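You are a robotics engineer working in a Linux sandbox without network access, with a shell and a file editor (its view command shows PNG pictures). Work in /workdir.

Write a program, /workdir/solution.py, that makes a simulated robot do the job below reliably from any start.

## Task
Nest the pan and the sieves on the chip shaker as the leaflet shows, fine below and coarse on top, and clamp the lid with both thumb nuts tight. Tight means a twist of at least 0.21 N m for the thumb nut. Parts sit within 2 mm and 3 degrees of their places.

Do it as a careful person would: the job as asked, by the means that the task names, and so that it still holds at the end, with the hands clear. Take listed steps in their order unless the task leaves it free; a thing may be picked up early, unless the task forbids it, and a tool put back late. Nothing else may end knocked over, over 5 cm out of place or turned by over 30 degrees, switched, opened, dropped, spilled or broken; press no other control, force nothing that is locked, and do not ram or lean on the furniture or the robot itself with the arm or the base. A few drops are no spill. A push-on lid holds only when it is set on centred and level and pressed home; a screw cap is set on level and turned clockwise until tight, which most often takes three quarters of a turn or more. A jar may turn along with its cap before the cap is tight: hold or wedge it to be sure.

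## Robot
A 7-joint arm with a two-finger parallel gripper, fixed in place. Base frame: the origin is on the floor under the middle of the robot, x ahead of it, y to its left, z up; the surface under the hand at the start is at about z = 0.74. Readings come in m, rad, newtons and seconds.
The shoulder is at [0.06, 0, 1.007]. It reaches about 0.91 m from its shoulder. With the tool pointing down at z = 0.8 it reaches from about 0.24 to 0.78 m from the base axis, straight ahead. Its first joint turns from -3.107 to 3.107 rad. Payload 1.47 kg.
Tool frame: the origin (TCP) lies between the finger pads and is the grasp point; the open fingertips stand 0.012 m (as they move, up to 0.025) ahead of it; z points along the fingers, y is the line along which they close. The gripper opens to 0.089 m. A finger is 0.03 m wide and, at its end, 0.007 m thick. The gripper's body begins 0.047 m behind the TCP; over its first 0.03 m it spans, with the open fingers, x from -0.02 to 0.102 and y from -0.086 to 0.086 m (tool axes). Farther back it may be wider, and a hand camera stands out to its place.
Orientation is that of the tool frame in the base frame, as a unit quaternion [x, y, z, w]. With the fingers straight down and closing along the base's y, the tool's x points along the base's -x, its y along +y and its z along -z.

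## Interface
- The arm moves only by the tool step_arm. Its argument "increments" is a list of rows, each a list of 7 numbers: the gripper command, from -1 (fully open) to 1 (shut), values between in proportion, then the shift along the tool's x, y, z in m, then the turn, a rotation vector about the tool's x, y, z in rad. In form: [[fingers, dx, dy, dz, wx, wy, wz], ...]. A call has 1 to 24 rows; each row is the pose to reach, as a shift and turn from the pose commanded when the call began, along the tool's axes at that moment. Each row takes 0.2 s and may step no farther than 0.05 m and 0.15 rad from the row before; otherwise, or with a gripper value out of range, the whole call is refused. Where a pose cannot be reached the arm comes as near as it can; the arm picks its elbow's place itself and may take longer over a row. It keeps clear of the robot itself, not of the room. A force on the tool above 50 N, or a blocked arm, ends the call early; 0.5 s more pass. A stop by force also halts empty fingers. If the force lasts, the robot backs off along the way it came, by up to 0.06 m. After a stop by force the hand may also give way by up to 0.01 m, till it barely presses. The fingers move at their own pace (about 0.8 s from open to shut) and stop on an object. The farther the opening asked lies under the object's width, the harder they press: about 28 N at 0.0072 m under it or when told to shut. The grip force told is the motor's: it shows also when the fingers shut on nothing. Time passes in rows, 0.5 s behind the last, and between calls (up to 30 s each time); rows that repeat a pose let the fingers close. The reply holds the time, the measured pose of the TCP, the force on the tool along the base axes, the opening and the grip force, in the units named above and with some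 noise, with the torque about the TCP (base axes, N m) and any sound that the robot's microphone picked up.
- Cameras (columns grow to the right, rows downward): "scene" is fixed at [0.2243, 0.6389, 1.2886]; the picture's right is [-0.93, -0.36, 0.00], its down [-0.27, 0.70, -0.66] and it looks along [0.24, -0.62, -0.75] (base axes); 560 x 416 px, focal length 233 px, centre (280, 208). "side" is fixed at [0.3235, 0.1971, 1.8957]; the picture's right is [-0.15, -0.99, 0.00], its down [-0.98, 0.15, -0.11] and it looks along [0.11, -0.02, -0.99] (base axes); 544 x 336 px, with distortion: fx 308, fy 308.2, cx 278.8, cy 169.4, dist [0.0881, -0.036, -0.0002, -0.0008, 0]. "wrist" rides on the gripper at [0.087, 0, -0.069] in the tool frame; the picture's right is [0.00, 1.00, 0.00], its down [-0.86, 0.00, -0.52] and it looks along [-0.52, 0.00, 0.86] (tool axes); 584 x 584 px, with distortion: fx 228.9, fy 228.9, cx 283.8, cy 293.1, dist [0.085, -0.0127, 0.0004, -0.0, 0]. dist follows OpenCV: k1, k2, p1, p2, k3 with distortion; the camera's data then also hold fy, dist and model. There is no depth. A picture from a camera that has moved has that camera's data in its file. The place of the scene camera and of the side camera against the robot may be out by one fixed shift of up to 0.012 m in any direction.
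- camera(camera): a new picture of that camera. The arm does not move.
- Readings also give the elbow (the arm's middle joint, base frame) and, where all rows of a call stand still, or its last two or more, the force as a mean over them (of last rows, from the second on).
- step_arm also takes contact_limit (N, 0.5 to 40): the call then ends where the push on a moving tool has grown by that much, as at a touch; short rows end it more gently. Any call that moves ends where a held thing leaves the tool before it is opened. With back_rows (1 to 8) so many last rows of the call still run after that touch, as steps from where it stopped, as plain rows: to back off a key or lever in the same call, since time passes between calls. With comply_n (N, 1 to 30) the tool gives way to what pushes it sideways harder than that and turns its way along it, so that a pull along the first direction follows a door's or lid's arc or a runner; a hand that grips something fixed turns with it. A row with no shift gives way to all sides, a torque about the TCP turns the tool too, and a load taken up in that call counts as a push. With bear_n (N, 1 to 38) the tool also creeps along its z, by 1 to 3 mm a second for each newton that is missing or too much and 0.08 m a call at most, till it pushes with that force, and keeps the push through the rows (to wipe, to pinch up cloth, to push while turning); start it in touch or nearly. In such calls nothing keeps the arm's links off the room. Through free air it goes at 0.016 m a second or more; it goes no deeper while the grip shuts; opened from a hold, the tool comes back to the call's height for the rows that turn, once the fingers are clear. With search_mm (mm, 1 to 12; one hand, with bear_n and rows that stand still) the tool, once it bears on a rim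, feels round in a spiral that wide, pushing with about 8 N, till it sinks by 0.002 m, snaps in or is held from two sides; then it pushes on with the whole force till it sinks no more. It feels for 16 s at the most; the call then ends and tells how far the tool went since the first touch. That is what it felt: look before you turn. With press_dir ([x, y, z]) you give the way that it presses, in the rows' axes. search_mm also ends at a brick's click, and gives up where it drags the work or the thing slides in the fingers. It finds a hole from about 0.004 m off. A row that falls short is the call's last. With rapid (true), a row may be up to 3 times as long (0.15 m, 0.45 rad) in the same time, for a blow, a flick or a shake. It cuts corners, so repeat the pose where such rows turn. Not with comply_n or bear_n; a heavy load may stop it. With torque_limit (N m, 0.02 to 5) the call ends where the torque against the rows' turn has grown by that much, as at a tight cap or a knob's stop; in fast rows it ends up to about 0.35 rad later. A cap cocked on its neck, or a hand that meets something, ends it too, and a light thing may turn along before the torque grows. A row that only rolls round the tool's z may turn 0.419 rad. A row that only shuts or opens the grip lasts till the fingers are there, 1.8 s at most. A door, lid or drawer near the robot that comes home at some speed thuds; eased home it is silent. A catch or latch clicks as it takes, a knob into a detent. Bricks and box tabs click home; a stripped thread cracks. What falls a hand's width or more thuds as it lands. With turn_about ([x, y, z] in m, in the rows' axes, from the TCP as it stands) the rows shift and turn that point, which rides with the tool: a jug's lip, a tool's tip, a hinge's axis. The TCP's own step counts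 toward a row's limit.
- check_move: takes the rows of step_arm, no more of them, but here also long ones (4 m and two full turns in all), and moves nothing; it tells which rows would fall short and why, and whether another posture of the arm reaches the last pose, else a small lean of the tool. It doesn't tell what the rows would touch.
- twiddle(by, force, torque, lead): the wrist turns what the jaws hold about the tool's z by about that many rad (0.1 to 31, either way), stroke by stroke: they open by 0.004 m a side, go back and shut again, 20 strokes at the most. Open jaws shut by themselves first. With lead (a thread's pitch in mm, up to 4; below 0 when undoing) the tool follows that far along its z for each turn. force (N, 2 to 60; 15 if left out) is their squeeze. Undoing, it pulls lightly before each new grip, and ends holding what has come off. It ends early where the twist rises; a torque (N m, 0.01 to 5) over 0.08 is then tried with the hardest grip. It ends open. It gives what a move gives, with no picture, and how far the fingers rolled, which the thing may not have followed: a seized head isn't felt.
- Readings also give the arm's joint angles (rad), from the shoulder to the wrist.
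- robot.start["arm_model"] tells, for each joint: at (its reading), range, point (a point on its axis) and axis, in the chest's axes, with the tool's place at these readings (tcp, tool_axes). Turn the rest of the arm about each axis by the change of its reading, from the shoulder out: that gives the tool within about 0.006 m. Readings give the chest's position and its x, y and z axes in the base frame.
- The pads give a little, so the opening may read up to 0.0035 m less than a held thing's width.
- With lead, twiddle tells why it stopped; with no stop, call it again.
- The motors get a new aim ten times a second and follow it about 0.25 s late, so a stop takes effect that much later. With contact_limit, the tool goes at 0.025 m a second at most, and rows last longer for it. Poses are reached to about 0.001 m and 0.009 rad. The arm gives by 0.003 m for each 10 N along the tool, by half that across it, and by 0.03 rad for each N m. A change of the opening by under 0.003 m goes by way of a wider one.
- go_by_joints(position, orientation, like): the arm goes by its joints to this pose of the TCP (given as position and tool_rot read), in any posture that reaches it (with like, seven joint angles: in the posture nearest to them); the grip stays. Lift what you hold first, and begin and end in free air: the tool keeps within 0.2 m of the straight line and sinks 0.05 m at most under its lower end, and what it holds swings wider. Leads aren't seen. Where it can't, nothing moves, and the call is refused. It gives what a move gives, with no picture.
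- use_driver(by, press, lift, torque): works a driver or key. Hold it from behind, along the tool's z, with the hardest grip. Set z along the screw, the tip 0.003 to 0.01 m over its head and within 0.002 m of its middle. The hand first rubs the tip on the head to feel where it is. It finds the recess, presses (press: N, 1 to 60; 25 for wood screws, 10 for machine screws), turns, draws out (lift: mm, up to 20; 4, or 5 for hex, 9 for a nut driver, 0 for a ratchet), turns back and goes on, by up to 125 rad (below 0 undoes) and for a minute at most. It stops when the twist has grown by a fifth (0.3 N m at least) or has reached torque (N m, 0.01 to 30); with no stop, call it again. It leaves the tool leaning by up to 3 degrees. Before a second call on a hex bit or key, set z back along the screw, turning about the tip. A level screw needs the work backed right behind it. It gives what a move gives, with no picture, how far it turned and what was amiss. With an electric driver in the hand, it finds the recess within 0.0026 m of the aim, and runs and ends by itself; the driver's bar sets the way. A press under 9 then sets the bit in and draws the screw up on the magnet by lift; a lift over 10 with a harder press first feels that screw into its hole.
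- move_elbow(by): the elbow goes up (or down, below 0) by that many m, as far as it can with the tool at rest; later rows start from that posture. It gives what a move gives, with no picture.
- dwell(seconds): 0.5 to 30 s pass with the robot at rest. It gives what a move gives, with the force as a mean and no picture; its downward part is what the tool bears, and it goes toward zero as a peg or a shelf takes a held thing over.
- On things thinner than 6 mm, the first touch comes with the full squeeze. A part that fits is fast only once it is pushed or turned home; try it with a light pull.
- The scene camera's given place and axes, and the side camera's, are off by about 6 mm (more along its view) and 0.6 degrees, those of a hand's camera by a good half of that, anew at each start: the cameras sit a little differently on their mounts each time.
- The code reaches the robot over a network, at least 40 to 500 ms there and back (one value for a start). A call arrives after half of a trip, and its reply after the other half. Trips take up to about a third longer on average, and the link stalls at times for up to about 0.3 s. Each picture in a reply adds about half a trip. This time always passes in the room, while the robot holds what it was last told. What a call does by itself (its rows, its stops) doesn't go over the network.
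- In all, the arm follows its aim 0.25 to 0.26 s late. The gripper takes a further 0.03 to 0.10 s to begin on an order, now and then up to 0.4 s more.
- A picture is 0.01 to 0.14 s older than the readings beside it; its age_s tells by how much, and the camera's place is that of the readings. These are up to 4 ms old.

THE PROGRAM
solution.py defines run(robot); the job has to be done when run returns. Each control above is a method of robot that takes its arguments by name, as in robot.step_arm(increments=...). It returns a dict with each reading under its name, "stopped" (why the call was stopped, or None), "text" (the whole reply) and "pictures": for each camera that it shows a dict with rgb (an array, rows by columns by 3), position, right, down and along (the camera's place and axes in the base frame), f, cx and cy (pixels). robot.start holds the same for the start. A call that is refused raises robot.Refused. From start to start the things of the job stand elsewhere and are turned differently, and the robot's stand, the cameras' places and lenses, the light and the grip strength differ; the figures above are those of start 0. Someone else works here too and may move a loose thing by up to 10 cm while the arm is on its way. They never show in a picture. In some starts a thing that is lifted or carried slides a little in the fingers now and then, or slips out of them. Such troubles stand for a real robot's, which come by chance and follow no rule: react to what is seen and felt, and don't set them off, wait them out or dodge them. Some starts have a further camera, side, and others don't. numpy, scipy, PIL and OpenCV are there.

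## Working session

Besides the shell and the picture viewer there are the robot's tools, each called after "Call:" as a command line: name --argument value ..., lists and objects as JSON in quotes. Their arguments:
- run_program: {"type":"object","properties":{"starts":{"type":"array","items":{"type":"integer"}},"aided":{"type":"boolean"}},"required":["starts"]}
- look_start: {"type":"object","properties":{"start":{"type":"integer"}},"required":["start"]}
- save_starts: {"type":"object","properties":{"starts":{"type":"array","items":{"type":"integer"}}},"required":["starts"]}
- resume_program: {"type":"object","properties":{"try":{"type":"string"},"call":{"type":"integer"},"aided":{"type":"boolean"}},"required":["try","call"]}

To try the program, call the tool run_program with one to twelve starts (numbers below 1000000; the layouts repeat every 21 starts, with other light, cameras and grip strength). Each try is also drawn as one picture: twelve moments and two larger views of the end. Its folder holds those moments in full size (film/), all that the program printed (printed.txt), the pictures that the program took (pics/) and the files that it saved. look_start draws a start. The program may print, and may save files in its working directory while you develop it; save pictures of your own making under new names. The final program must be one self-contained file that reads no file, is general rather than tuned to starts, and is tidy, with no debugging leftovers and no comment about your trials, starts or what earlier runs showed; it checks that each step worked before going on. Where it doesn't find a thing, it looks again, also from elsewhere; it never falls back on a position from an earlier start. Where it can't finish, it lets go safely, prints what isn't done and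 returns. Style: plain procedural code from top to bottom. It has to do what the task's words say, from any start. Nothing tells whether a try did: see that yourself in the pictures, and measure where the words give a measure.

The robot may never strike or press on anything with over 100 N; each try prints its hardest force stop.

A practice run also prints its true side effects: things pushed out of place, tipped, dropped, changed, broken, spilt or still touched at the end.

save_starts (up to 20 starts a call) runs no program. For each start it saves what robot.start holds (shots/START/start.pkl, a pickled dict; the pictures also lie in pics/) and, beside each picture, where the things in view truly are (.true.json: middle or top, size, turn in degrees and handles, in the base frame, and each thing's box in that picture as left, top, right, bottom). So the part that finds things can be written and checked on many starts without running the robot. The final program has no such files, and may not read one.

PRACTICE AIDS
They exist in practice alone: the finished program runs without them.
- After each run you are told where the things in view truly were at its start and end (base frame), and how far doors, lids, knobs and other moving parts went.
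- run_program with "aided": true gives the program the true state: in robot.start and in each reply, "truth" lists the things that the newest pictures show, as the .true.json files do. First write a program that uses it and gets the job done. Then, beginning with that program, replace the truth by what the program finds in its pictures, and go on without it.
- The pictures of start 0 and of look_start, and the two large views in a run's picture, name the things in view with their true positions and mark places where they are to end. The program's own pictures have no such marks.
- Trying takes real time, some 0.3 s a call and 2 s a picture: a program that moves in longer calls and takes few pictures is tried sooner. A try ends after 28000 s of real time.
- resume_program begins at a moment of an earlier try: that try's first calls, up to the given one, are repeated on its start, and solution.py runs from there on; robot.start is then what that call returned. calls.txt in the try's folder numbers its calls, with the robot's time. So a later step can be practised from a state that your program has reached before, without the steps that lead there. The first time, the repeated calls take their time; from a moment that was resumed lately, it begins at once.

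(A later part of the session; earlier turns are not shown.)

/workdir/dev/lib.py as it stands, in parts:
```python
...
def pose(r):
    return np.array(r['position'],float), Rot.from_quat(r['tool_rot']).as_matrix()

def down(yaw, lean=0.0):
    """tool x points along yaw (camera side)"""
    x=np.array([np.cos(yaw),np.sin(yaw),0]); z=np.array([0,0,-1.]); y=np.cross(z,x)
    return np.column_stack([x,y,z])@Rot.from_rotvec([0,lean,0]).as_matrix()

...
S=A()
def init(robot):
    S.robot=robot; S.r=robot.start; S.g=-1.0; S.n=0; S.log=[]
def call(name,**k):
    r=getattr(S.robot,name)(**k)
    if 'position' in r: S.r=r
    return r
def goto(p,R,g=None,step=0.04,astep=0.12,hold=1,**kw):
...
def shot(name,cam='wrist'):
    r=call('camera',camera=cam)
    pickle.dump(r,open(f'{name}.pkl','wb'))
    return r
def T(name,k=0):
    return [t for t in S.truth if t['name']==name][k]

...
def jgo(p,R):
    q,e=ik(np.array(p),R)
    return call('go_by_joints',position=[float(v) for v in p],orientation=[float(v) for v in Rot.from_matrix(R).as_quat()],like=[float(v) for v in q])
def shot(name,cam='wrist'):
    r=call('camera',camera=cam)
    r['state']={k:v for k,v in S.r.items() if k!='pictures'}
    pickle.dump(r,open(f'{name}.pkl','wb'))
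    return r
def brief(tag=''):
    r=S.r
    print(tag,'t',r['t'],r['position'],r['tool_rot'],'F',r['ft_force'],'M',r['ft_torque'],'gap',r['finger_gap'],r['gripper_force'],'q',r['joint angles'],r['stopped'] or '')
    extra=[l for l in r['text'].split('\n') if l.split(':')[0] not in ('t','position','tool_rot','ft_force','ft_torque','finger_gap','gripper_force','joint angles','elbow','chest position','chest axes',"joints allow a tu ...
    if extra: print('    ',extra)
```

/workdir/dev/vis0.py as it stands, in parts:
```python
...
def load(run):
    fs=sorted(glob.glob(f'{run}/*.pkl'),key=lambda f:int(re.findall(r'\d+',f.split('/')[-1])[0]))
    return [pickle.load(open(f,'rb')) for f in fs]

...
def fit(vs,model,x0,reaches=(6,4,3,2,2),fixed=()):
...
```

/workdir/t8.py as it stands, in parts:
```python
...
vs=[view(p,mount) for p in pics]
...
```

View /tmp/a.png

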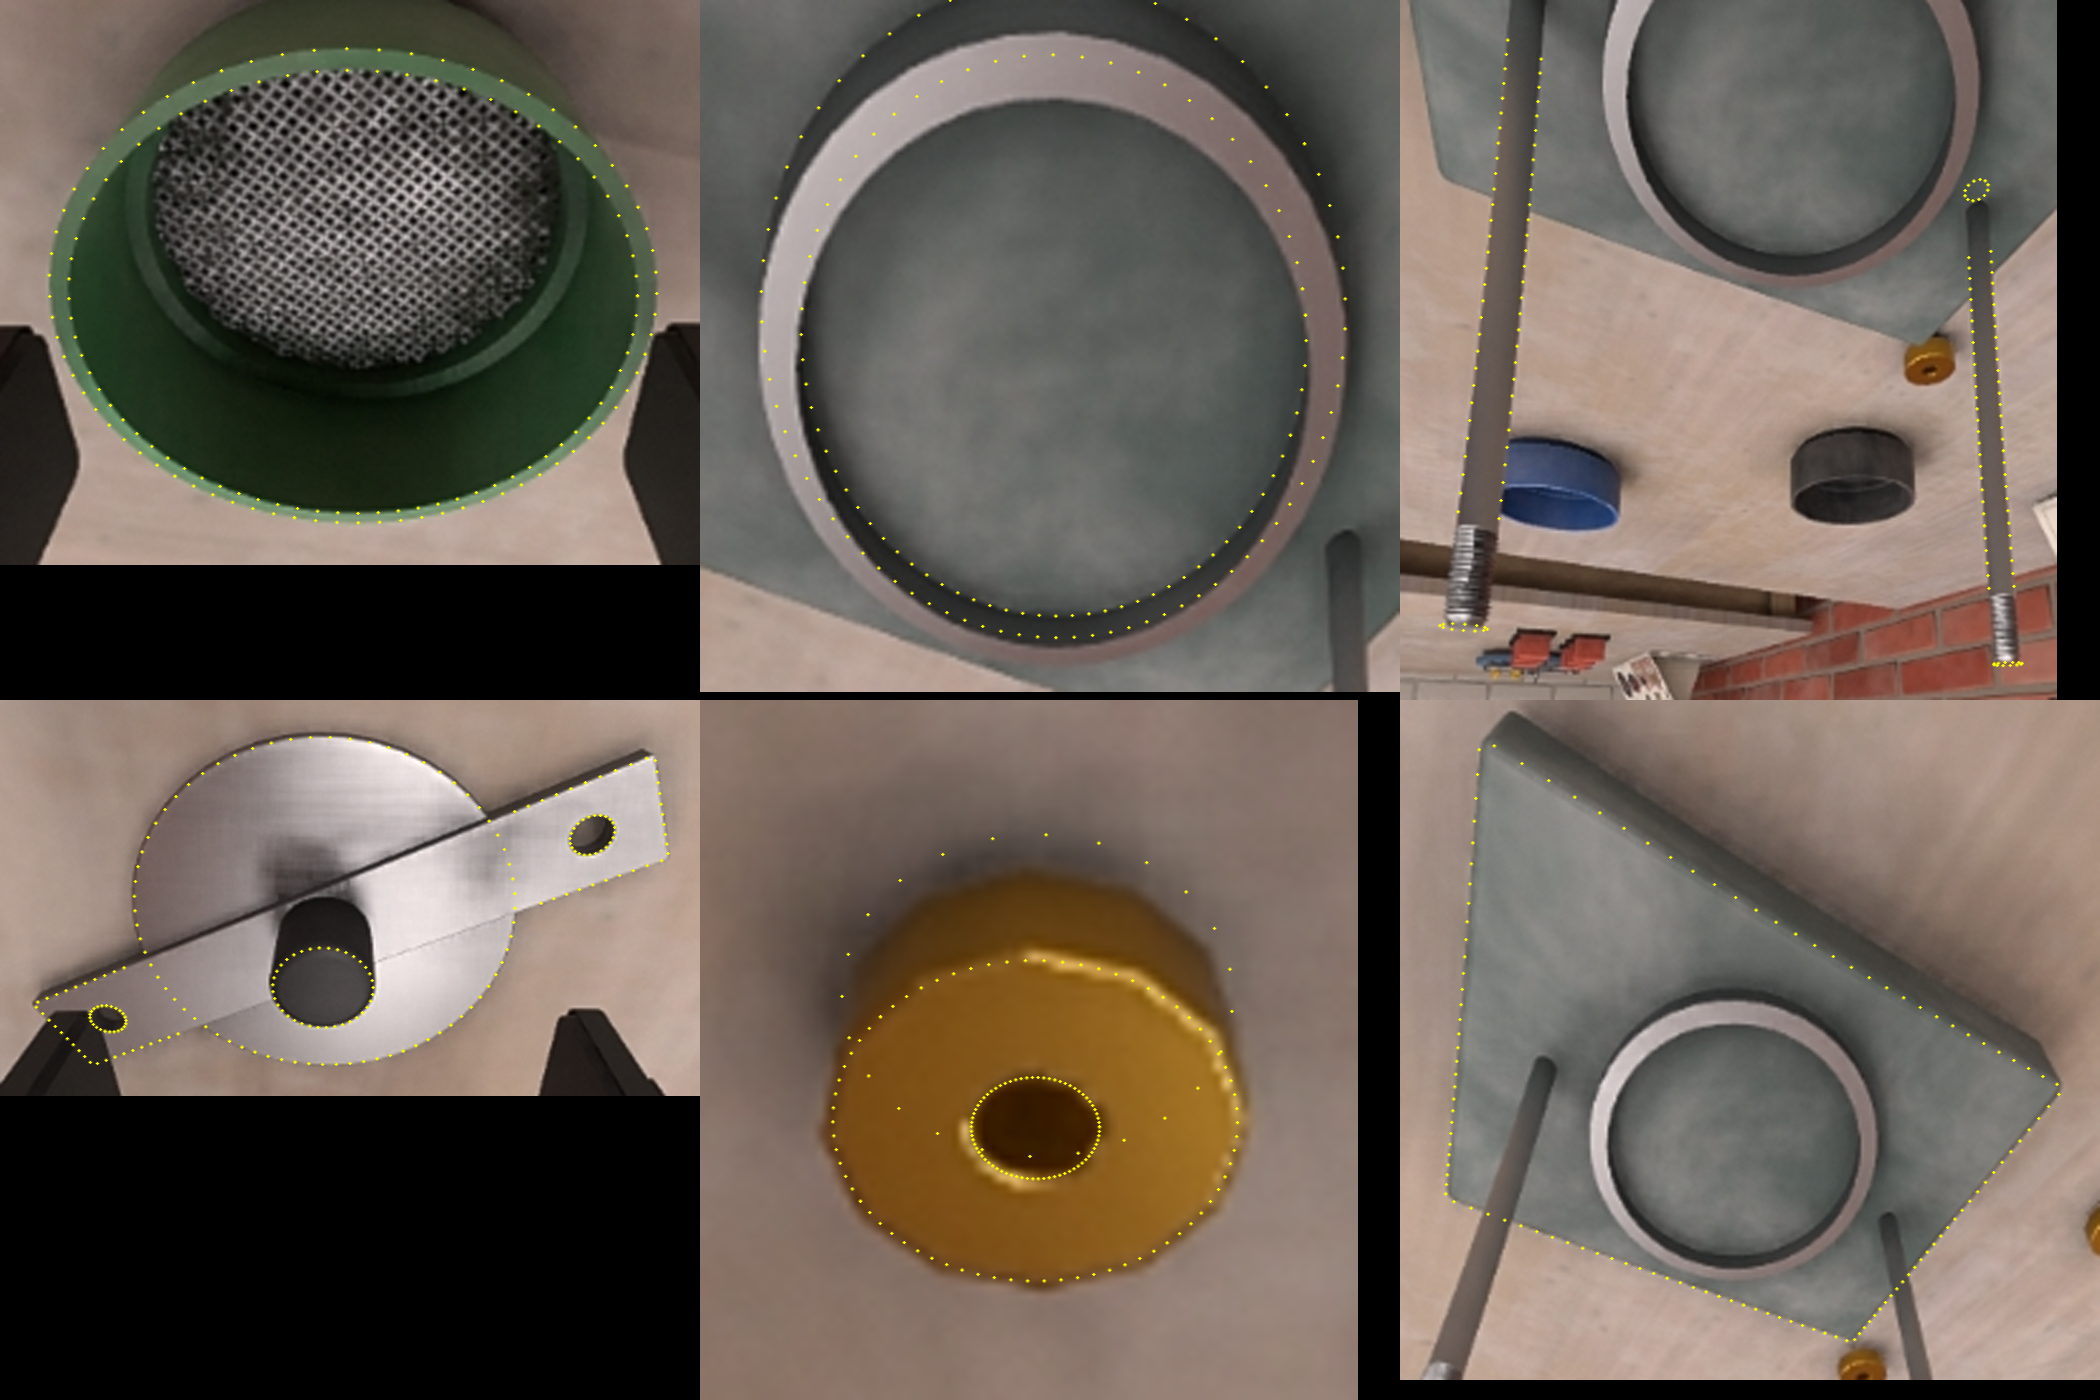

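```bash
cd /workdir; cat >> t8.py <<'E'
x,*q=fit(vs[:9],m,[0.47,-0.222,0.794,0.053,0.047],reaches=(3,3,2,2)); print('ring',x*1000,q)
E
python3 t8.py | tail -1
cat >> dev/lib.py <<'E'
def settle(p,R,n=4,tol=0.00025,verbose=False):
    for i in range(n):
        p0,R0=pose(S.r)
        e=np.array(p)-p0; w=Rot.from_matrix(R@R0.T).as_rotvec()
        if verbose: print('   settle',np.round(e*1000,2),np.round(w*1000,1))
        if np.linalg.norm(e)<tol and np.linalg.norm(w)<0.003: break
        goto(p,R,hold=2)
def gap(w): return 1-2*w/0.089
def grip(g,n=3):
    S.g=g
    return call('step_arm',increments=[[g,0,0,0,0,0,0]]*n)
def rel(d,n=1,hold=1,**kw):
    p,R=pose(S.r); d=R.T@np.array(d,float)
    rows=[[S.g,*map(float,d*k/n),0,0,0] for k in range(1,n+1)]
    return call('step_arm',increments=rows+[rows[-1]]*hold,**kw)
def truth(name):
    for t in S.r['truth']:
        if t['name']==name: print('      TRUTH',t)
E
cat > dev/ex3.py <<'E'
def run(robot):
    init(robot)
    S.truth=robot.start['truth']
    sh=np.array(T('chip shaker')['centre']); yw=np.radians(T('chip shaker')['yaw'])
    c=np.array(T('catch pan')['centre'])
    az=np.arctan2(c[1],c[0]-0.06)
    p,R=pose(S.r)
    goto([p[0],p[1],1.1],R); brief()
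    R=down(az+np.pi/2)   # y of tool = outward
    g=c[:2]-R[:2,1]*0.0495
    jgo([*g,1.05],R); brief('j')
    goto([*g,0.83],R,g=gap(0.03),hold=2); settle([*g,0.83],R,n=6,tol=0,verbose=True)
    for d in ([0.0005,0,0],[0.0005,0,0],[-0.0005,0,0],[-0.0005,0,0],[0,0.0005,0],[0,0.0005,0],[0,-0.0005,0],[0,-0.0005,0],[0,0,0.0005],[0,0,-0.0005],[0,0,-0.0005],[0,0,0],[0,0,0]):
        rel(d,hold=2); print(d,S.r['position'],S.r['tool_rot'])
    shot('a0')
    goto([*g,0.784],R,hold=2); settle([*g,0.784],R,verbose=True); brief('down'); shot('a1')
    grip(1,5); brief('gripped'); shot('a2'); truth('catch pan')
    goto([*g,0.86],R,hold=4); brief('lifted'); r=shot('a3'); print(r['truth'])
    goto([*g,1.03],R)
    azs=np.arctan2(sh[1],sh[0]-0.06)
    a=yw if np.cos(yw-az-np.pi/2)>0 else yw+np.pi
    R2=down(a); g2=np.array([0.4702,-0.2218])-R2[:2,1]*0.0495
    goto([*g2,1.03],R2,hold=3); brief('above'); r=shot('a4'); print(r['truth']); shot('s4','scene')
    goto([*g2,0.85],R2,hold=3,contact_limit=10); brief('low'); settle([*g2,0.85],R2,verbose=True); r=shot('a5'); print(r['truth']);shot('s5','scene')
    rel([0,0,-0.03],n=6,contact_limit=4); brief('touch'); r=shot('a6'); print(r['truth'])
    rel([0,0,0],n=3); brief('still')
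    call('step_arm',increments=[[1,0,0,0,0,0,0]]*5,bear_n=8,search_mm=4); brief('search'); r=shot('a7'); print(r['truth'])
    rel([0,0,0],n=3); brief('still')
    grip(gap(0.025),5); brief('open')
    rel([0,0,0.05],n=3); r=shot('a8'); print(r['truth'])
    rel([0,0,0.15],n=5); r=shot('a9'); print(r['truth'])
E
cat dev/lib.py dev/ex3.py > solution.py
```

```text
ring [ 470.1898 -221.9193  793.3638   53.9938   47.8155] [np.float64(0.0824192189097056), np.float64(0.9984555984555985)]
```

Call:
run_program --starts '[18]' --aided true

```text
start 18: the program crashed; ended at 1 s after 2 calls; force stops 0; side effects: none; picture: runs/006_start18/film.png
truly, at the start (base frame, m): chip shaker middle [0.47, -0.222, 0.844], turned 6.0 degrees; catch pan middle [0.66, -0.457, 0.761], turned -135.0 degrees; fine sieve middle [0.59, 0.138, 0.761], turned -24.0 degrees; medium sieve middle [0.455, -0.599, 0.761], turned -135.0 degrees; coarse sieve middle [0.66, -0.015, 0.761], turned -89.0 degrees; clamp lid middle [0.388, 0.017, 0.755], turned 31.0 degrees; thumb nut middle [0.664, -0.178, 0.748], turned 20.0 degrees; thumb nut middle [0.621, -0.322, 0.748], turned -22.0 degrees
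truly, at the end (base frame, m): chip shaker middle [0.47, -0.222, 0.844], turned 6.0 degrees; catch pan middle [0.66, -0.457, 0.761], turned -135.0 degrees; fine sieve middle [0.59, 0.138, 0.761], turned -24.0 degrees; medium sieve middle [0.455, -0.599, 0.761], turned -135.0 degrees; coarse sieve middle [0.66, -0.015, 0.761], turned -89.0 degrees; clamp lid middle [0.388, 0.017, 0.755], turned 31.0 degrees; thumb nut middle [0.664, -0.178, 0.748], turned 20.0 degrees; thumb nut middle [0.621, -0.322, 0.748], turned -22.0 degrees
 t 1.2 [0.3773, -0.318, 1.1002] [0.0, 1.0, -0.001, 0.001] F [0.3, 0.1, 0.3] M [0.0, -0.02, 0.0] gap 0.0888 0.1 q [-0.777, -0.096, -0.01, 1.766, -0.002, 1.47, 2.356] 
Traceback (most recent call last):
  File "solution.py", line 104, in run
    jgo([*g,1.05],R); brief('j')
    ~~~^^^^^^^^^^^^^
  File "solution.py", line 65, in jgo
    return call('go_by_joints',position=[float(v) for v in p],orientation=[float(v) for v in Rot.from_matrix(R).as_quat()],like=[float(v) for v in q])
  File "solution.py", line 17, in call
    r=getattr(S.robot,name)(**k)
Refused: it found no way there; nothing moved
```

```bash
cd /workdir; python3 - <<'E'
s=open('dev/ex3.py').read()
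s=s.replace("jgo([*g,1.05],R); brief('j')","gn=g-R[:2,1]*0.1; jgo([*gn,1.05],R); brief('j'); goto([*g,0.9],R)")
s=s.replace("goto([*g,1.03],R)","goto([*gn,1.03],R)")
open('dev/ex3.py','w').write(s)
E
cat dev/lib.py dev/ex3.py > solution.py
```

```text
(no output)
```

Call:
run_program --starts '[18]' --aided true

```text
start 18: the program ran to its end; ended at 73 s after 56 calls; force stops 0; side effects: none; picture: runs/007_start18/film.png
truly, at the start (base frame, m): chip shaker middle [0.47, -0.222, 0.844], turned 6.0 degrees; catch pan middle [0.66, -0.457, 0.761], turned -135.0 degrees; fine sieve middle [0.59, 0.138, 0.761], turned -24.0 degrees; medium sieve middle [0.455, -0.599, 0.761], turned -135.0 degrees; coarse sieve middle [0.66, -0.015, 0.761], turned -89.0 degrees; clamp lid middle [0.388, 0.017, 0.755], turned 31.0 degrees; thumb nut middle [0.664, -0.178, 0.748], turned 20.0 degrees; thumb nut middle [0.621, -0.322, 0.748], turned -22.0 degrees
truly, at the end (base frame, m): chip shaker middle [0.47, -0.222, 0.844], turned 6.0 degrees; catch pan middle [0.471, -0.221, 0.807], turned 180.0 degrees; fine sieve middle [0.59, 0.138, 0.761], turned -24.0 degrees; medium sieve middle [0.455, -0.599, 0.761], turned -135.0 degrees; coarse sieve middle [0.66, -0.015, 0.761], turned -89.0 degrees; clamp lid middle [0.388, 0.017, 0.755], turned 31.0 degrees; thumb nut middle [0.664, -0.178, 0.748], turned 20.0 degrees; thumb nut middle [0.621, -0.322, 0.748], turned -22.0 degrees
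82, -0.02, 0.31]']
open t 69.0 [0.4651, -0.1737, 0.8304] [0.998, 0.057, 0.0, -0.003] F [0.1, -0.6, -0.4] M [-0.01, -0.03, -0.01] gap 0.025 0.0 q [-0.457, 0.12, 0.051, 2.33, -0.002, 0.695, -0.518] 
     ['mean force: [-0.09, -0.01, -0.06]']
[{'name': 'chip shaker', 'centre': [0.47, -0.222, 0.844], 'size': [0.2, 0.14, 0.208], 'yaw': 6.0, 'tilt': 0, 'foot_top_z': [0.74, 0.947]}, {'name': 'catch pan', 'centre': [0.471, -0.221, 0.807], 'size': [0.102, 0.102, 0.042], 'yaw': 180.0, 'tilt': 0, 'foot_top_z': [0.786, 0.828]}, {'name': 'fine sieve', 'centre': [0.59, 0.138, 0.761], 'size': [0.102, 0.102, 0.042], 'yaw': -24.0, 'tilt': 0, 'foot_top_z': [0.74, 0.782]}, {'name': 'medium sieve', 'centre': [0.455, -0.599, 0.761], 'size': [0.102, 0.102, 0.042], 'yaw': -135.0, 'tilt': 0, 'foot_top_z': [0.74, 0.782]}, {'name': 'coarse sieve', 'centre': [0.66, -0.015, 0.761], 'size': [0.102, 0.102, 0.042], 'yaw': -89.0, 'tilt': 0, 'foot_top_z': [0.74, 0.782]}, {'name': 'clamp lid', 'centre': [0.388, 0.017, 0.755], 'size': [0.176, 0.106, 0.03], 'yaw': 31.0, 'tilt': 0, 'foot_top_z': [0.74, 0.77]}, {'name': 'thumb nut', 'centre': [0.664, -0.178, 0.748], 'size': [0.03, 0.03, 0.016], 'yaw': 20.0, 'tilt': 0, 'foot_top_z': [0.74, 0.756]}, {'name': 'thumb nut', 'centre': [0.621, -0.322, 0.748], 'size': [0.03, 0.03, 0.016], 'yaw': -22.0, 'tilt': 0, 'foot_top_z': [0.74, 0.756]}]
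[{'name': 'chip shaker', 'centre': [0.47, -0.222, 0.844], 'size': [0.2, 0.14, 0.208], 'yaw': 6.0, 'tilt': 0, 'foot_top_z': [0.74, 0.947]}, {'name': 'catch pan', 'centre': [0.471, -0.221, 0.807], 'size': [0.102, 0.102, 0.042], 'yaw': 180.0, 'tilt': 0, 'foot_top_z': [0.786, 0.828]}, {'name': 'fine sieve', 'centre': [0.59, 0.138, 0.761], 'size': [0.102, 0.102, 0.042], 'yaw': -24.0, 'tilt': 0, 'foot_top_z': [0.74, 0.782]}, {'name': 'medium sieve', 'centre': [0.455, -0.599, 0.761], 'size': [0.102, 0.102, 0.042], 'yaw': -135.0, 'tilt': 0, 'foot_top_z': [0.74, 0.782]}, {'name': 'coarse sieve', 'centre': [0.66, -0.015, 0.761], 'size': [0.102, 0.102, 0.042], 'yaw': -89.0, 'tilt': 0, 'foot_top_z': [0.74, 0.782]}, {'name': 'clamp lid', 'centre': [0.388, 0.017, 0.755], 'size': [0.176, 0.106, 0.03], 'yaw': 31.0, 'tilt': 0, 'foot_top_z': [0.74, 0.77]}, {'name': 'thumb nut', 'centre': [0.664, -0.178, 0.748], 'size': [0.03, 0.03, 0.016], 'yaw': 20.0, 'tilt': 0, 'foot_top_z': [0.74, 0.756]}, {'name': 'thumb nut', 'centre': [0.621, -0.322, 0.748], 'size': [0.03, 0.03, 0.016], 'yaw': -22.0, 'tilt': 0, 'foot_top_z': [0.74, 0.756]}]
```

```bash
cd /workdir; cat runs/007*/printed.txt | sed -E "s/\{'name': '(fine|medium|coarse|clamp|thumb|leaf)[^}]*\}//g" | cut -c1-420
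```

```text
 t 1.2 [0.3771, -0.318, 1.0999] [0.0, 1.0, -0.001, 0.001] F [0.3, 0.1, 0.3] M [0.0, -0.02, 0.0] gap 0.0888 0.1 q [-0.777, -0.096, -0.01, 1.766, -0.002, 1.47, 2.356] 
j t 6.4 [0.541, -0.3663, 1.05] [0.897, 0.442, 0.001, 0.0] F [0.4, 0.6, 1.2] M [-0.03, 0.01, 0.0] gap 0.0888 0.1 q [-0.656, 0.48, 0.007, 1.159, -0.002, 1.504, -1.566] 
   settle [1.72 0.49 0.8 ] [0.  0.  4.2]
   settle [-0.48  0.29  0.6 ] [ 0.   0.  -4.7]
   settle [-0.58 -0.41  0.8 ] [0.  0.  4.2]
   settle [-0.38  0.29 -0.2 ] [ 0.   0.  -4.7]
   settle [0.32 1.09 0.  ] [0.  0.  4.2]
   settle [ 0.02 -0.01  0.  ] [ 0.   0.  -4.7]
[0.0005, 0, 0] [0.6208, -0.4274, 0.829] [0.897, 0.442, 0.0, 0.0]
[0.0005, 0, 0] [0.6215, -0.4272, 0.83] [0.897, 0.442, 0.0, 0.0]
[-0.0005, 0, 0] [0.6211, -0.4269, 0.8297] [0.897, 0.442, 0.0, 0.0]
[-0.0005, 0, 0] [0.621, -0.4269, 0.8297] [0.897, 0.442, 0.0, 0.0]
[0, 0.0005, 0] [0.621, -0.427, 0.8297] [0.897, 0.442, 0.0, 0.0]
[0, 0.0005, 0] [0.6212, -0.426, 0.8297] [0.897, 0.442, 0.0, 0.0]
[0, -0.0005, 0] [0.6212, -0.4261, 0.8296] [0.897, 0.442, 0.0, 0.0]
[0, -0.0005, 0] [0.6209, -0.4271, 0.8297] [0.897, 0.442, 0.0, 0.0]
[0, 0, 0.0005] [0.6209, -0.4271, 0.8297] [0.897, 0.442, 0.0, 0.0]
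[0, 0, -0.0005] [0.6209, -0.4271, 0.8297] [0.897, 0.442, 0.0, 0.0]
[0, 0, -0.0005] [0.6202, -0.4259, 0.8286] [0.897, 0.442, 0.0, 0.0]
[0, 0, 0] [0.6202, -0.4259, 0.8285] [0.897, 0.442, 0.0, 0.0]
[0, 0, 0] [0.6202, -0.4259, 0.8285] [0.897, 0.442, 0.0, 0.0]
   settle [-0.18  1.09  0.4 ] [-1.8 -0.9 -4.7]
   settle [-0.18  0.19 -0.7 ] [-1.8 -0.9  4.2]
   settle [ 0.62 -0.11  0.5 ] [ 0.   0.  -4.7]
   settle [-0.48  0.09 -0.3 ] [0.  0.  4.2]
down t 38.3 [0.6211, -0.4271, 0.7845] [0.897, 0.442, 0.0, 0.0] F [0.1, 0.0, 0.7] M [0.01, -0.02, -0.01] gap 0.03 0.1 q [-0.656, 1.091, 0.01, 0.887, -0.01, 1.164, -1.562] 
     ['mean force: [0.33, 0.08, -0.35]']
gripped t 40.4 [0.6211, -0.427, 0.7844] [0.895, 0.446, 0.0, 0.0] F [-0.1, 0.6, 0.6] M [0.0, -0.02, 0.01] gap 0.0049 26.8 q [-0.656, 1.091, 0.012, 0.887, -0.012, 1.164, -1.571] 
     ['mean force: [0.04, 0.1, -0.14]']
      TRUTH {'name': 'catch pan', 'centre': [0.66, -0.456, 0.761], 'size': [0.102, 0.102, 0.042], 'yaw': -134.0, 'tilt': 0, 'foot_top_z': [0.74, 0.782]}
lifted t 42.3 [0.619, -0.4269, 0.8592] [0.897, 0.442, -0.001, -0.002] F [-0.6, 0.8, -0.8] M [0.02, 0.03, -0.01] gap 0.0049 26.1 q [-0.658, 1.019, 0.014, 0.799, -0.012, 1.325, -1.564] 
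     ['mean force: [-0.19, 0.02, -0.6]']
[{'name': 'chip shaker', 'centre': [0.47, -0.222, 0.844], 'size': [0.2, 0.14, 0.208], 'yaw': 6.0, 'tilt': 0, 'foot_top_z': [0.74, 0.947]}, {'name': 'catch pan', 'centre': [0.658, -0.456, 0.836], 'size': [0.102, 0.102, 0.042], 'yaw': -134.0, 'tilt': 0, 'foot_top_z': [0.814, 0.857]}, , , , , , , ]
above t 47.0 [0.4633, -0.1742, 1.0277] [0.999, 0.053, 0.001, -0.001] F [-0.3, -0.3, -0.2] M [0.05, 0.03, -0.01] gap 0.0049 26.8 q [-0.475, -0.134, 0.061, 2.012, 0.01, 1.262, -0.524] 
     ['mean force: [0.0, 0.25, -0.75]']
[{'name': 'chip shaker', 'centre': [0.47, -0.222, 0.844], 'size': [0.2, 0.14, 0.208], 'yaw': 6.0, 'tilt': 0, 'foot_top_z': [0.74, 0.947]}, {'name': 'catch pan', 'centre': [0.469, -0.222, 1.004], 'size': [0.102, 0.102, 0.042], 'yaw': 179.0, 'tilt': 0, 'foot_top_z': [0.983, 1.026]}, , , , , , ]
low t 55.5 [0.4643, -0.1699, 0.8526] [0.999, 0.051, -0.001, 0.0] F [-0.3, 0.2, -0.5] M [0.03, 0.01, -0.04] gap 0.0049 26.3 q [-0.454, 0.066, 0.058, 2.321, -0.007, 0.756, -0.492] 
     ['mean force: [-0.01, -0.17, -0.73]']
   settle [ 0.73 -2.67 -2.6 ] [ 0.1 -2.   2.7]
   settle [ 0.03  0.73 -0.1 ] [ 2.1 -1.9  2.7]
   settle [0.13 0.63 0.3 ] [ 0.1 -2.  -5.4]
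   settle [ 0.13 -0.27 -0.2 ] [-0.3  6.   2.7]
[{'name': 'chip shaker', 'centre': [0.47, -0.222, 0.844], 'size': [0.2, 0.14, 0.208], 'yaw': 6.0, 'tilt': 0, 'foot_top_z': [0.74, 0.947]}, {'name': 'catch pan', 'centre': [0.471, -0.22, 0.826], 'size': [0.102, 0.102, 0.042], 'yaw': 179.0, 'tilt': 0, 'foot_top_z': [0.805, 0.848]}, , , , , , ]
touch t 62.0 [0.4659, -0.1736, 0.8364] [0.999, 0.048, -0.001, -0.001] F [0.2, 0.8, -0.7] M [0.0, 0.01, 0.01] gap 0.0049 26.6 q [-0.456, 0.108, 0.051, 2.325, -0.007, 0.71, -0.496] stopped in row 5: the force on the tool changed by as much as was asked; the commanded pose now lies on the row's line, as far along as the tool got
     ["stopped in row 5: the force on the tool changed by as much as was asked; the commanded pose now lies on the row's line, as far along as the tool got"]
[{'name': 'chip shaker', 'centre': [0.47, -0.222, 0.844], 'size': [0.2, 0.14, 0.208], 'yaw': 6.0, 'tilt': 0, 'foot_top_z': [0.74, 0.947]}, {'name': 'catch pan', 'centre': [0.471, -0.221, 0.813], 'size': [0.102, 0.102, 0.042], 'yaw': 179.0, 'tilt': 0, 'foot_top_z': [0.792, 0.834]}, , , , , , ]
still t 63.5 [0.4659, -0.1733, 0.8368] [0.999, 0.052, -0.001, 0.001] F [-1.4, -1.9, 0.2] M [-0.08, 0.01, -0.09] gap 0.0049 26.4 q [-0.454, 0.106, 0.052, 2.325, -0.01, 0.71, -0.496] 
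     ['mean force: [-1.19, -1.39, 0.19]']
search t 65.7 [0.465, -0.1736, 0.8304] [0.998, 0.057, 0.0, -0.003] F [-1.5, -0.5, 1.2] M [-0.04, -0.02, -0.06] gap 0.0049 26.6 q [-0.457, 0.12, 0.051, 2.33, -0.002, 0.695, -0.518] stopped in row 5: it sank and bears again, or is held from two sides; the commanded pose is now the measured one
     ['mean force: [-2.4, -1.35, 4.12]', 'the tool went since the first touch: [-0.0008, -0.0002, -0.0057]', 'stopped in row 5: it sank and bears again, or is held from two sides; the commanded pose is now the measured one']
[{'name': 'chip shaker', 'centre': [0.47, -0.222, 0.844], 'size': [0.2, 0.14, 0.208], 'yaw': 6.0, 'tilt': 0, 'foot_top_z': [0.74, 0.947]}, {'name': 'catch pan', 'centre': [0.471, -0.221, 0.807], 'size': [0.102, 0.102, 0.042], 'yaw': 180.0, 'tilt': 0, 'foot_top_z': [0.786, 0.828]}, , , , , , ]
still t 67.2 [0.465, -0.1737, 0.8304] [0.998, 0.057, 0.0, -0.003] F [-0.2, -0.4, 1.0] M [-0.07, 0.02, -0.01] gap 0.0049 26.6 q [-0.457, 0.12, 0.051, 2.33, -0.002, 0.695, -0.518] 
     ['mean force: [-0.82, -0.02, 0.31]']
open t 69.0 [0.4651, -0.1737, 0.8304] [0.998, 0.057, 0.0, -0.003] F [0.1, -0.6, -0.4] M [-0.01, -0.03, -0.01] gap 0.025 0.0 q [-0.457, 0.12, 0.051, 2.33, -0.002, 0.695, -0.518] 
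     ['mean force: [-0.09, -0.01, -0.06]']
[{'name': 'chip shaker', 'centre': [0.47, -0.222, 0.844], 'size': [0.2, 0.14, 0.208], 'yaw': 6.0, 'tilt': 0, 'foot_top_z': [0.74, 0.947]}, {'name': 'catch pan', 'centre': [0.471, -0.221, 0.807], 'size': [0.102, 0.102, 0.042], 'yaw': 180.0, 'tilt': 0, 'foot_top_z': [0.786, 0.828]}, , , , , , ]
[{'name': 'chip shaker', 'centre': [0.47, -0.222, 0.844], 'size': [0.2, 0.14, 0.208], 'yaw': 6.0, 'tilt': 0, 'foot_top_z': [0.74, 0.947]}, {'name': 'catch pan', 'centre': [0.471, -0.221, 0.807], 'size': [0.102, 0.102, 0.042], 'yaw': 180.0, 'tilt': 0, 'foot_top_z': [0.786, 0.828]}, , , , , , ]
```

```bash
cd /workdir/runs/007_start18; python3 -c "
import cv2,numpy as np,pickle
a=[pickle.load(open(f'a{i}.pkl','rb'))['pictures']['wrist']['rgb'][...,::-1] for i in (0,1,3,4,5,6,7,8,9)]
cv2.imwrite('/tmp/b.png',np.vstack([np.hstack(a[:3]),np.hstack(a[3:6]),np.hstack(a[6:9])]))
a=[pickle.load(open(f's{i}.pkl','rb'))['pictures']['scene']['rgb'][...,::-1] for i in (4,5)]
cv2.imwrite('/tmp/a.png',cv2.resize(np.hstack(a),None,fx=1.7,fy=1.7,interpolation=cv2.INTER_CUBIC))
"
```

```text
(no output)
```

View /tmp/b.png

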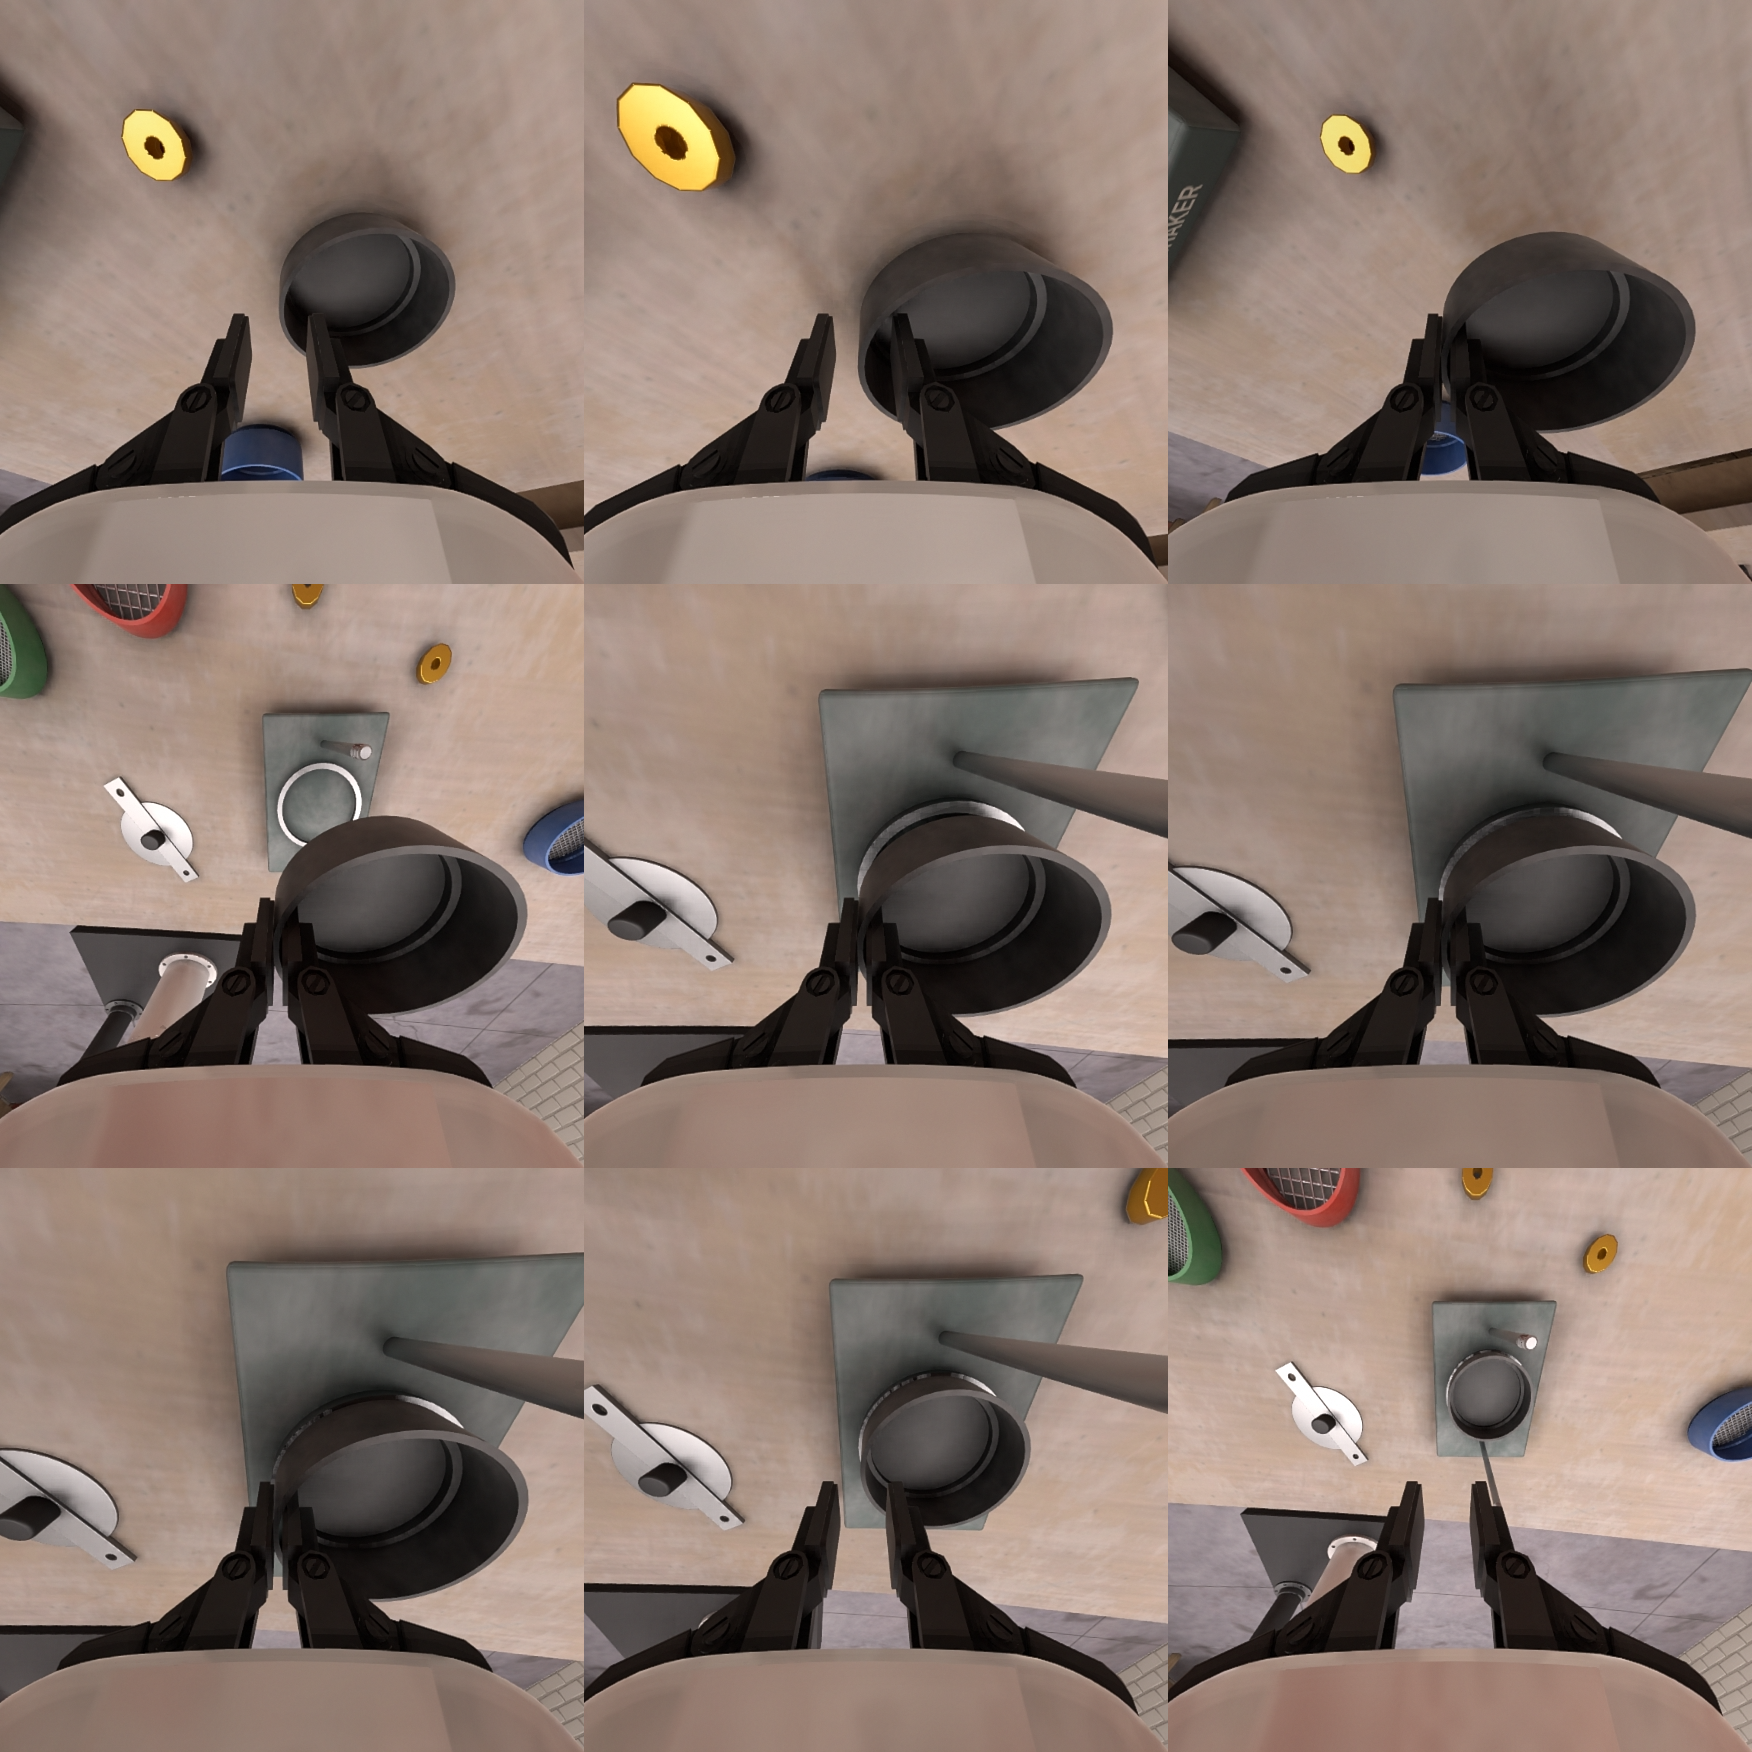

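View /tmp/a.png

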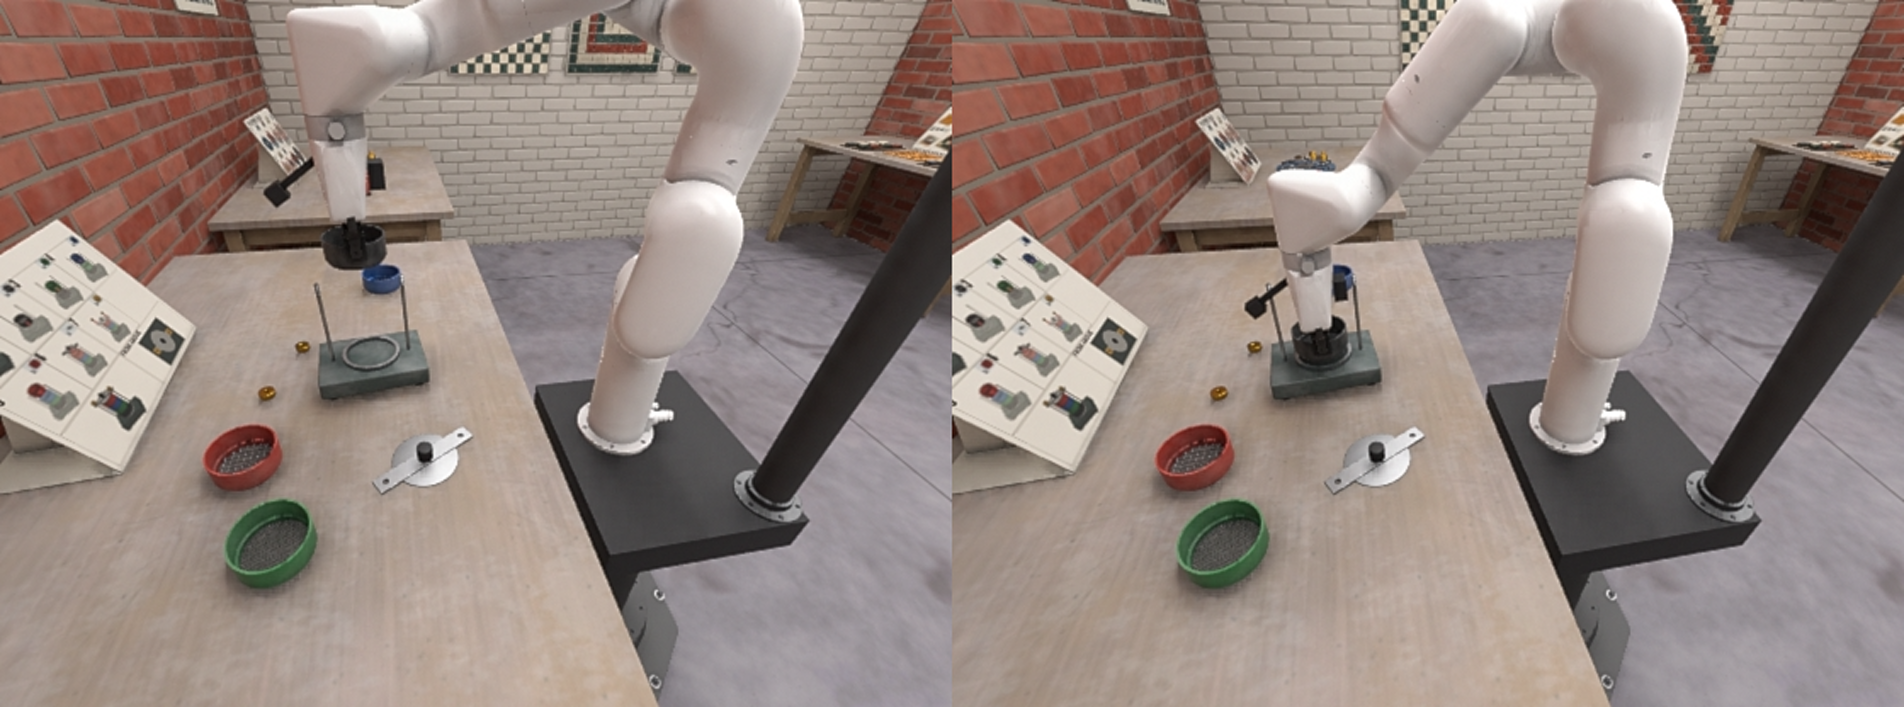

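```bash
cd /workdir; tail -3 runs/007*/calls.txt; cat >> dev/lib.py <<'E'
def tr(r,*names):
    for t in r['truth']:
        if any(n in t['name'] for n in names): print('      TRUTH',t['name'],t['centre'],t['yaw'],t['tilt'],t['foot_top_z'])
E
cat > dev/ex4.py <<'E'
def run(robot):
    init(robot)
    sh=np.array([0.4702,-0.2219]); yw=np.radians(6.05)
    for k,(nm,c) in enumerate((('fine',[0.5896,0.1383]),('medium',[0.455,-0.599]),('coarse',[0.6604,-0.0147]))):
        c=np.array(c); az=np.arctan2(c[1],c[0]-0.06)
        R=down(az+np.pi/2 if nm=='medium' else 0.3); g=c-R[:2,1]*0.0495
        gn=g-np.array([np.cos(az),np.sin(az)])*0.05
        goto([*gn,1.03],R,g=gap(0.03),step=0.048,astep=0.14)
        goto([*g,0.82],R,step=0.048); goto([*g,0.784],R,hold=2); grip(1,1); brief('gripped')
        goto([*gn,1.02],R,step=0.048)
        R2=down(yw); g2=sh-R2[:2,1]*0.0495
        z=0.83+0.034*(k+1)
        goto([*g2,1.02],R2,step=0.048,astep=0.14); goto([*g2,z+0.025],R2); goto([*g2,z+0.014],R2,hold=2); brief('over')
        call('step_arm',increments=[[1,0,0,0,0,0,0]]*3,bear_n=8,search_mm=4); brief('search')
        grip(gap(0.025),1); 
        goto([*g2,1.0],R2); tr(shot(f'b{k}'),nm)
    c=np.array([0.3876,0.0168]); R=down(0.5429-np.pi/2)
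    goto([*c,1.02],R,g=gap(0.05),step=0.048,astep=0.14); goto([*c,0.80],R,step=0.048); goto([*c,0.775],R,hold=2); brief('lid')
    grip(1,1); brief('gripped'); tr(shot('c0'),'lid')
    goto([*c,1.01],R,step=0.048); R2=down(yw-np.pi/2)
    goto([*sh,1.01],R2,step=0.048,astep=0.14);goto([*sh,0.99],R2,hold=2); settle([*sh,0.99],R2,n=2,verbose=True); tr(shot('c1'),'lid')
    call('step_arm',increments=[[1,0,0,0,0,0,0]]*3,bear_n=8,search_mm=4); brief('search'); tr(shot('c2'),'lid')
    grip(gap(0.05),1); goto([*sh,1.02],R2); tr(shot('c3'),'lid')
    c=np.array([0.664,-0.1781]); R=down(0)
    goto([*c,1.02],R,step=0.048,astep=0.14); goto([*c,0.79],R,step=0.048); goto([*c,0.767],R,hold=2); settle([*c,0.767],R,n=1); brief('nut')
    grip(1,1); brief('gripped'); tr(shot('d0'),'nut')
    goto([*c,1.01],R,step=0.048); tr(shot('d1'),'nut')
    rod=np.array([0.5418,-0.2143])
    goto([*rod,1.0],R); goto([*rod,0.98],R,hold=2); settle([*rod,0.98],R,n=2,verbose=True); tr(shot('d2'),'nut')
E
cat dev/lib.py dev/ex4.py > solution.py
```

```text
54 70.6 s camera
55 72.4 s step_arm
56 72.5 s camera
```

Call:
resume_program --try "007_start18" --call 56 --aided true

```text
start 18: the program ran to its end; ended at 245 s after 65 calls; force stops 0; side effects: sv nut0 is still touched; picture: runs/008_start18/film.png
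truly, at the start (base frame, m): chip shaker middle [0.47, -0.222, 0.844], turned 6.0 degrees; catch pan middle [0.66, -0.457, 0.761], turned -135.0 degrees; fine sieve middle [0.59, 0.138, 0.761], turned -24.0 degrees; medium sieve middle [0.455, -0.599, 0.761], turned -135.0 degrees; coarse sieve middle [0.66, -0.015, 0.761], turned -89.0 degrees; clamp lid middle [0.388, 0.017, 0.755], turned 31.0 degrees; thumb nut middle [0.664, -0.178, 0.748], turned 20.0 degrees; thumb nut middle [0.621, -0.322, 0.748], turned -22.0 degrees
truly, at the end (base frame, m): chip shaker middle [0.47, -0.222, 0.844], turned 6.0 degrees; catch pan middle [0.47, -0.222, 0.807], turned -179.0 degrees; fine sieve middle [0.469, -0.221, 0.841], turned -44.0 degrees; medium sieve middle [0.47, -0.22, 0.875], turned -165.0 degrees; coarse sieve middle [0.471, -0.22, 0.909], turned -98.0 degrees; clamp lid middle [0.47, -0.221, 0.945], turned 6.0 degrees; thumb nut middle [0.54, -0.215, 0.961], turned 20.0 degrees; thumb nut middle [0.621, -0.322, 0.748], turned -22.0 degrees; leaflet middle [0.954, -0.233, 0.873], turned -86.0 degrees
003] F [0.1, -0.6, -1.3] M [0.03, -0.01, 0.02] gap 0.0048 26.7 q [-0.325, -0.079, -0.08, 2.19, 0.002, 1.026, -0.511] 
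     ['mean force: [0.09, -0.06, -0.87]']
search t 189.6 [0.4668, -0.1721, 0.9326] [0.998, 0.055, 0.002, -0.001] F [-0.1, 1.7, 9.1] M [0.09, 0.0, -0.04] gap 0.0048 26.0 q [-0.316, -0.056, -0.084, 2.208, -0.002, 0.986, -0.51] 
     ['mean force: [-0.3, 0.12, 6.87]', 'the tool went since the first touch: [0.0015, 0.0006, -0.0003]']
      TRUTH coarse sieve [0.472, -0.22, 0.909] -98.0 0 [0.888, 0.93]
lid t 198.2 [0.3874, 0.0169, 0.7753] [0.871, -0.492, -0.002, 0.003] F [0.3, 0.3, 1.2] M [-0.03, 0.01, -0.01] gap 0.05 0.2 q [-0.326, -0.045, 0.387, 2.754, 0.031, 0.433, 1.059] 
     ['mean force: [0.28, -0.29, -0.48]']
gripped t 199.4 [0.3873, 0.0169, 0.7754] [0.871, -0.492, -0.001, 0.003] F [0.2, -0.8, -0.1] M [0.01, 0.04, 0.01] gap 0.0253 28.0 q [-0.326, -0.045, 0.387, 2.756, 0.033, 0.433, 1.059] 
     ['mean force: [-0.25, -0.18, 0.4]']
      TRUTH clamp lid [0.387, 0.017, 0.755] 31.0 0 [0.74, 0.77]
   settle [ 0.8  0.  -0.2] [5.7 0.3 3.7]
   settle [-0.4  0.   0.8] [-4.3  1.2 -4.8]
      TRUTH clamp lid [0.47, -0.222, 0.97] 6.0 0 [0.954, 0.986]
search t 225.7 [0.4698, -0.2199, 0.9633] [0.738, -0.675, 0.011, 0.005] F [-2.8, -4.5, 6.3] M [-0.08, 0.1, -0.09] gap 0.0253 28.4 q [-0.538, -0.021, 0.052, 2.08, -0.017, 1.065, 1.004] 
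     ['mean force: [0.54, -0.24, 5.53]', 'the tool went since the first touch: [-0.0009, 0.0018, -0.0019]']
      TRUTH clamp lid [0.47, -0.221, 0.945] 6.0 0 [0.93, 0.96]
      TRUTH clamp lid [0.47, -0.221, 0.945] 6.0 0 [0.93, 0.96]
nut t 236.1 [0.6647, -0.1787, 0.7674] [1.0, 0.0, 0.0, 0.0] F [0.0, -0.4, -0.7] M [0.01, -0.03, -0.01] gap 0.05 0.1 q [-0.442, 0.794, 0.201, 1.492, -0.187, 0.874, -0.18] 
     ['mean force: [0.19, 0.05, -0.07]']
gripped t 237.2 [0.6648, -0.1788, 0.7675] [1.0, 0.0, 0.0, 0.0] F [0.2, 0.0, 0.8] M [0.01, -0.01, -0.02] gap 0.0291 27.8 q [-0.443, 0.794, 0.201, 1.491, -0.187, 0.874, -0.18] 
     ['mean force: [0.26, 0.21, 0.41]']
      TRUTH thumb nut [0.664, -0.179, 0.748] 20.0 0 [0.74, 0.756]
      TRUTH thumb nut [0.621, -0.322, 0.748] -22.0 0 [0.74, 0.756]
      TRUTH thumb nut [0.662, -0.177, 0.991] 20.0 0 [0.983, 1.0]
      TRUTH thumb nut [0.621, -0.322, 0.748] -22.0 0 [0.74, 0.756]
   settle [ 0.3  0.9 -0.5] [ 0.  4. -4.]
   settle [-0.2 -0.2  0.7] [-2. -6.  6.]
      TRUTH thumb nut [0.54, -0.215, 0.961] 20.0 0 [0.952, 0.969]
      TRUTH thumb nut [0.621, -0.322, 0.748] -22.0 0 [0.74, 0.756]
```

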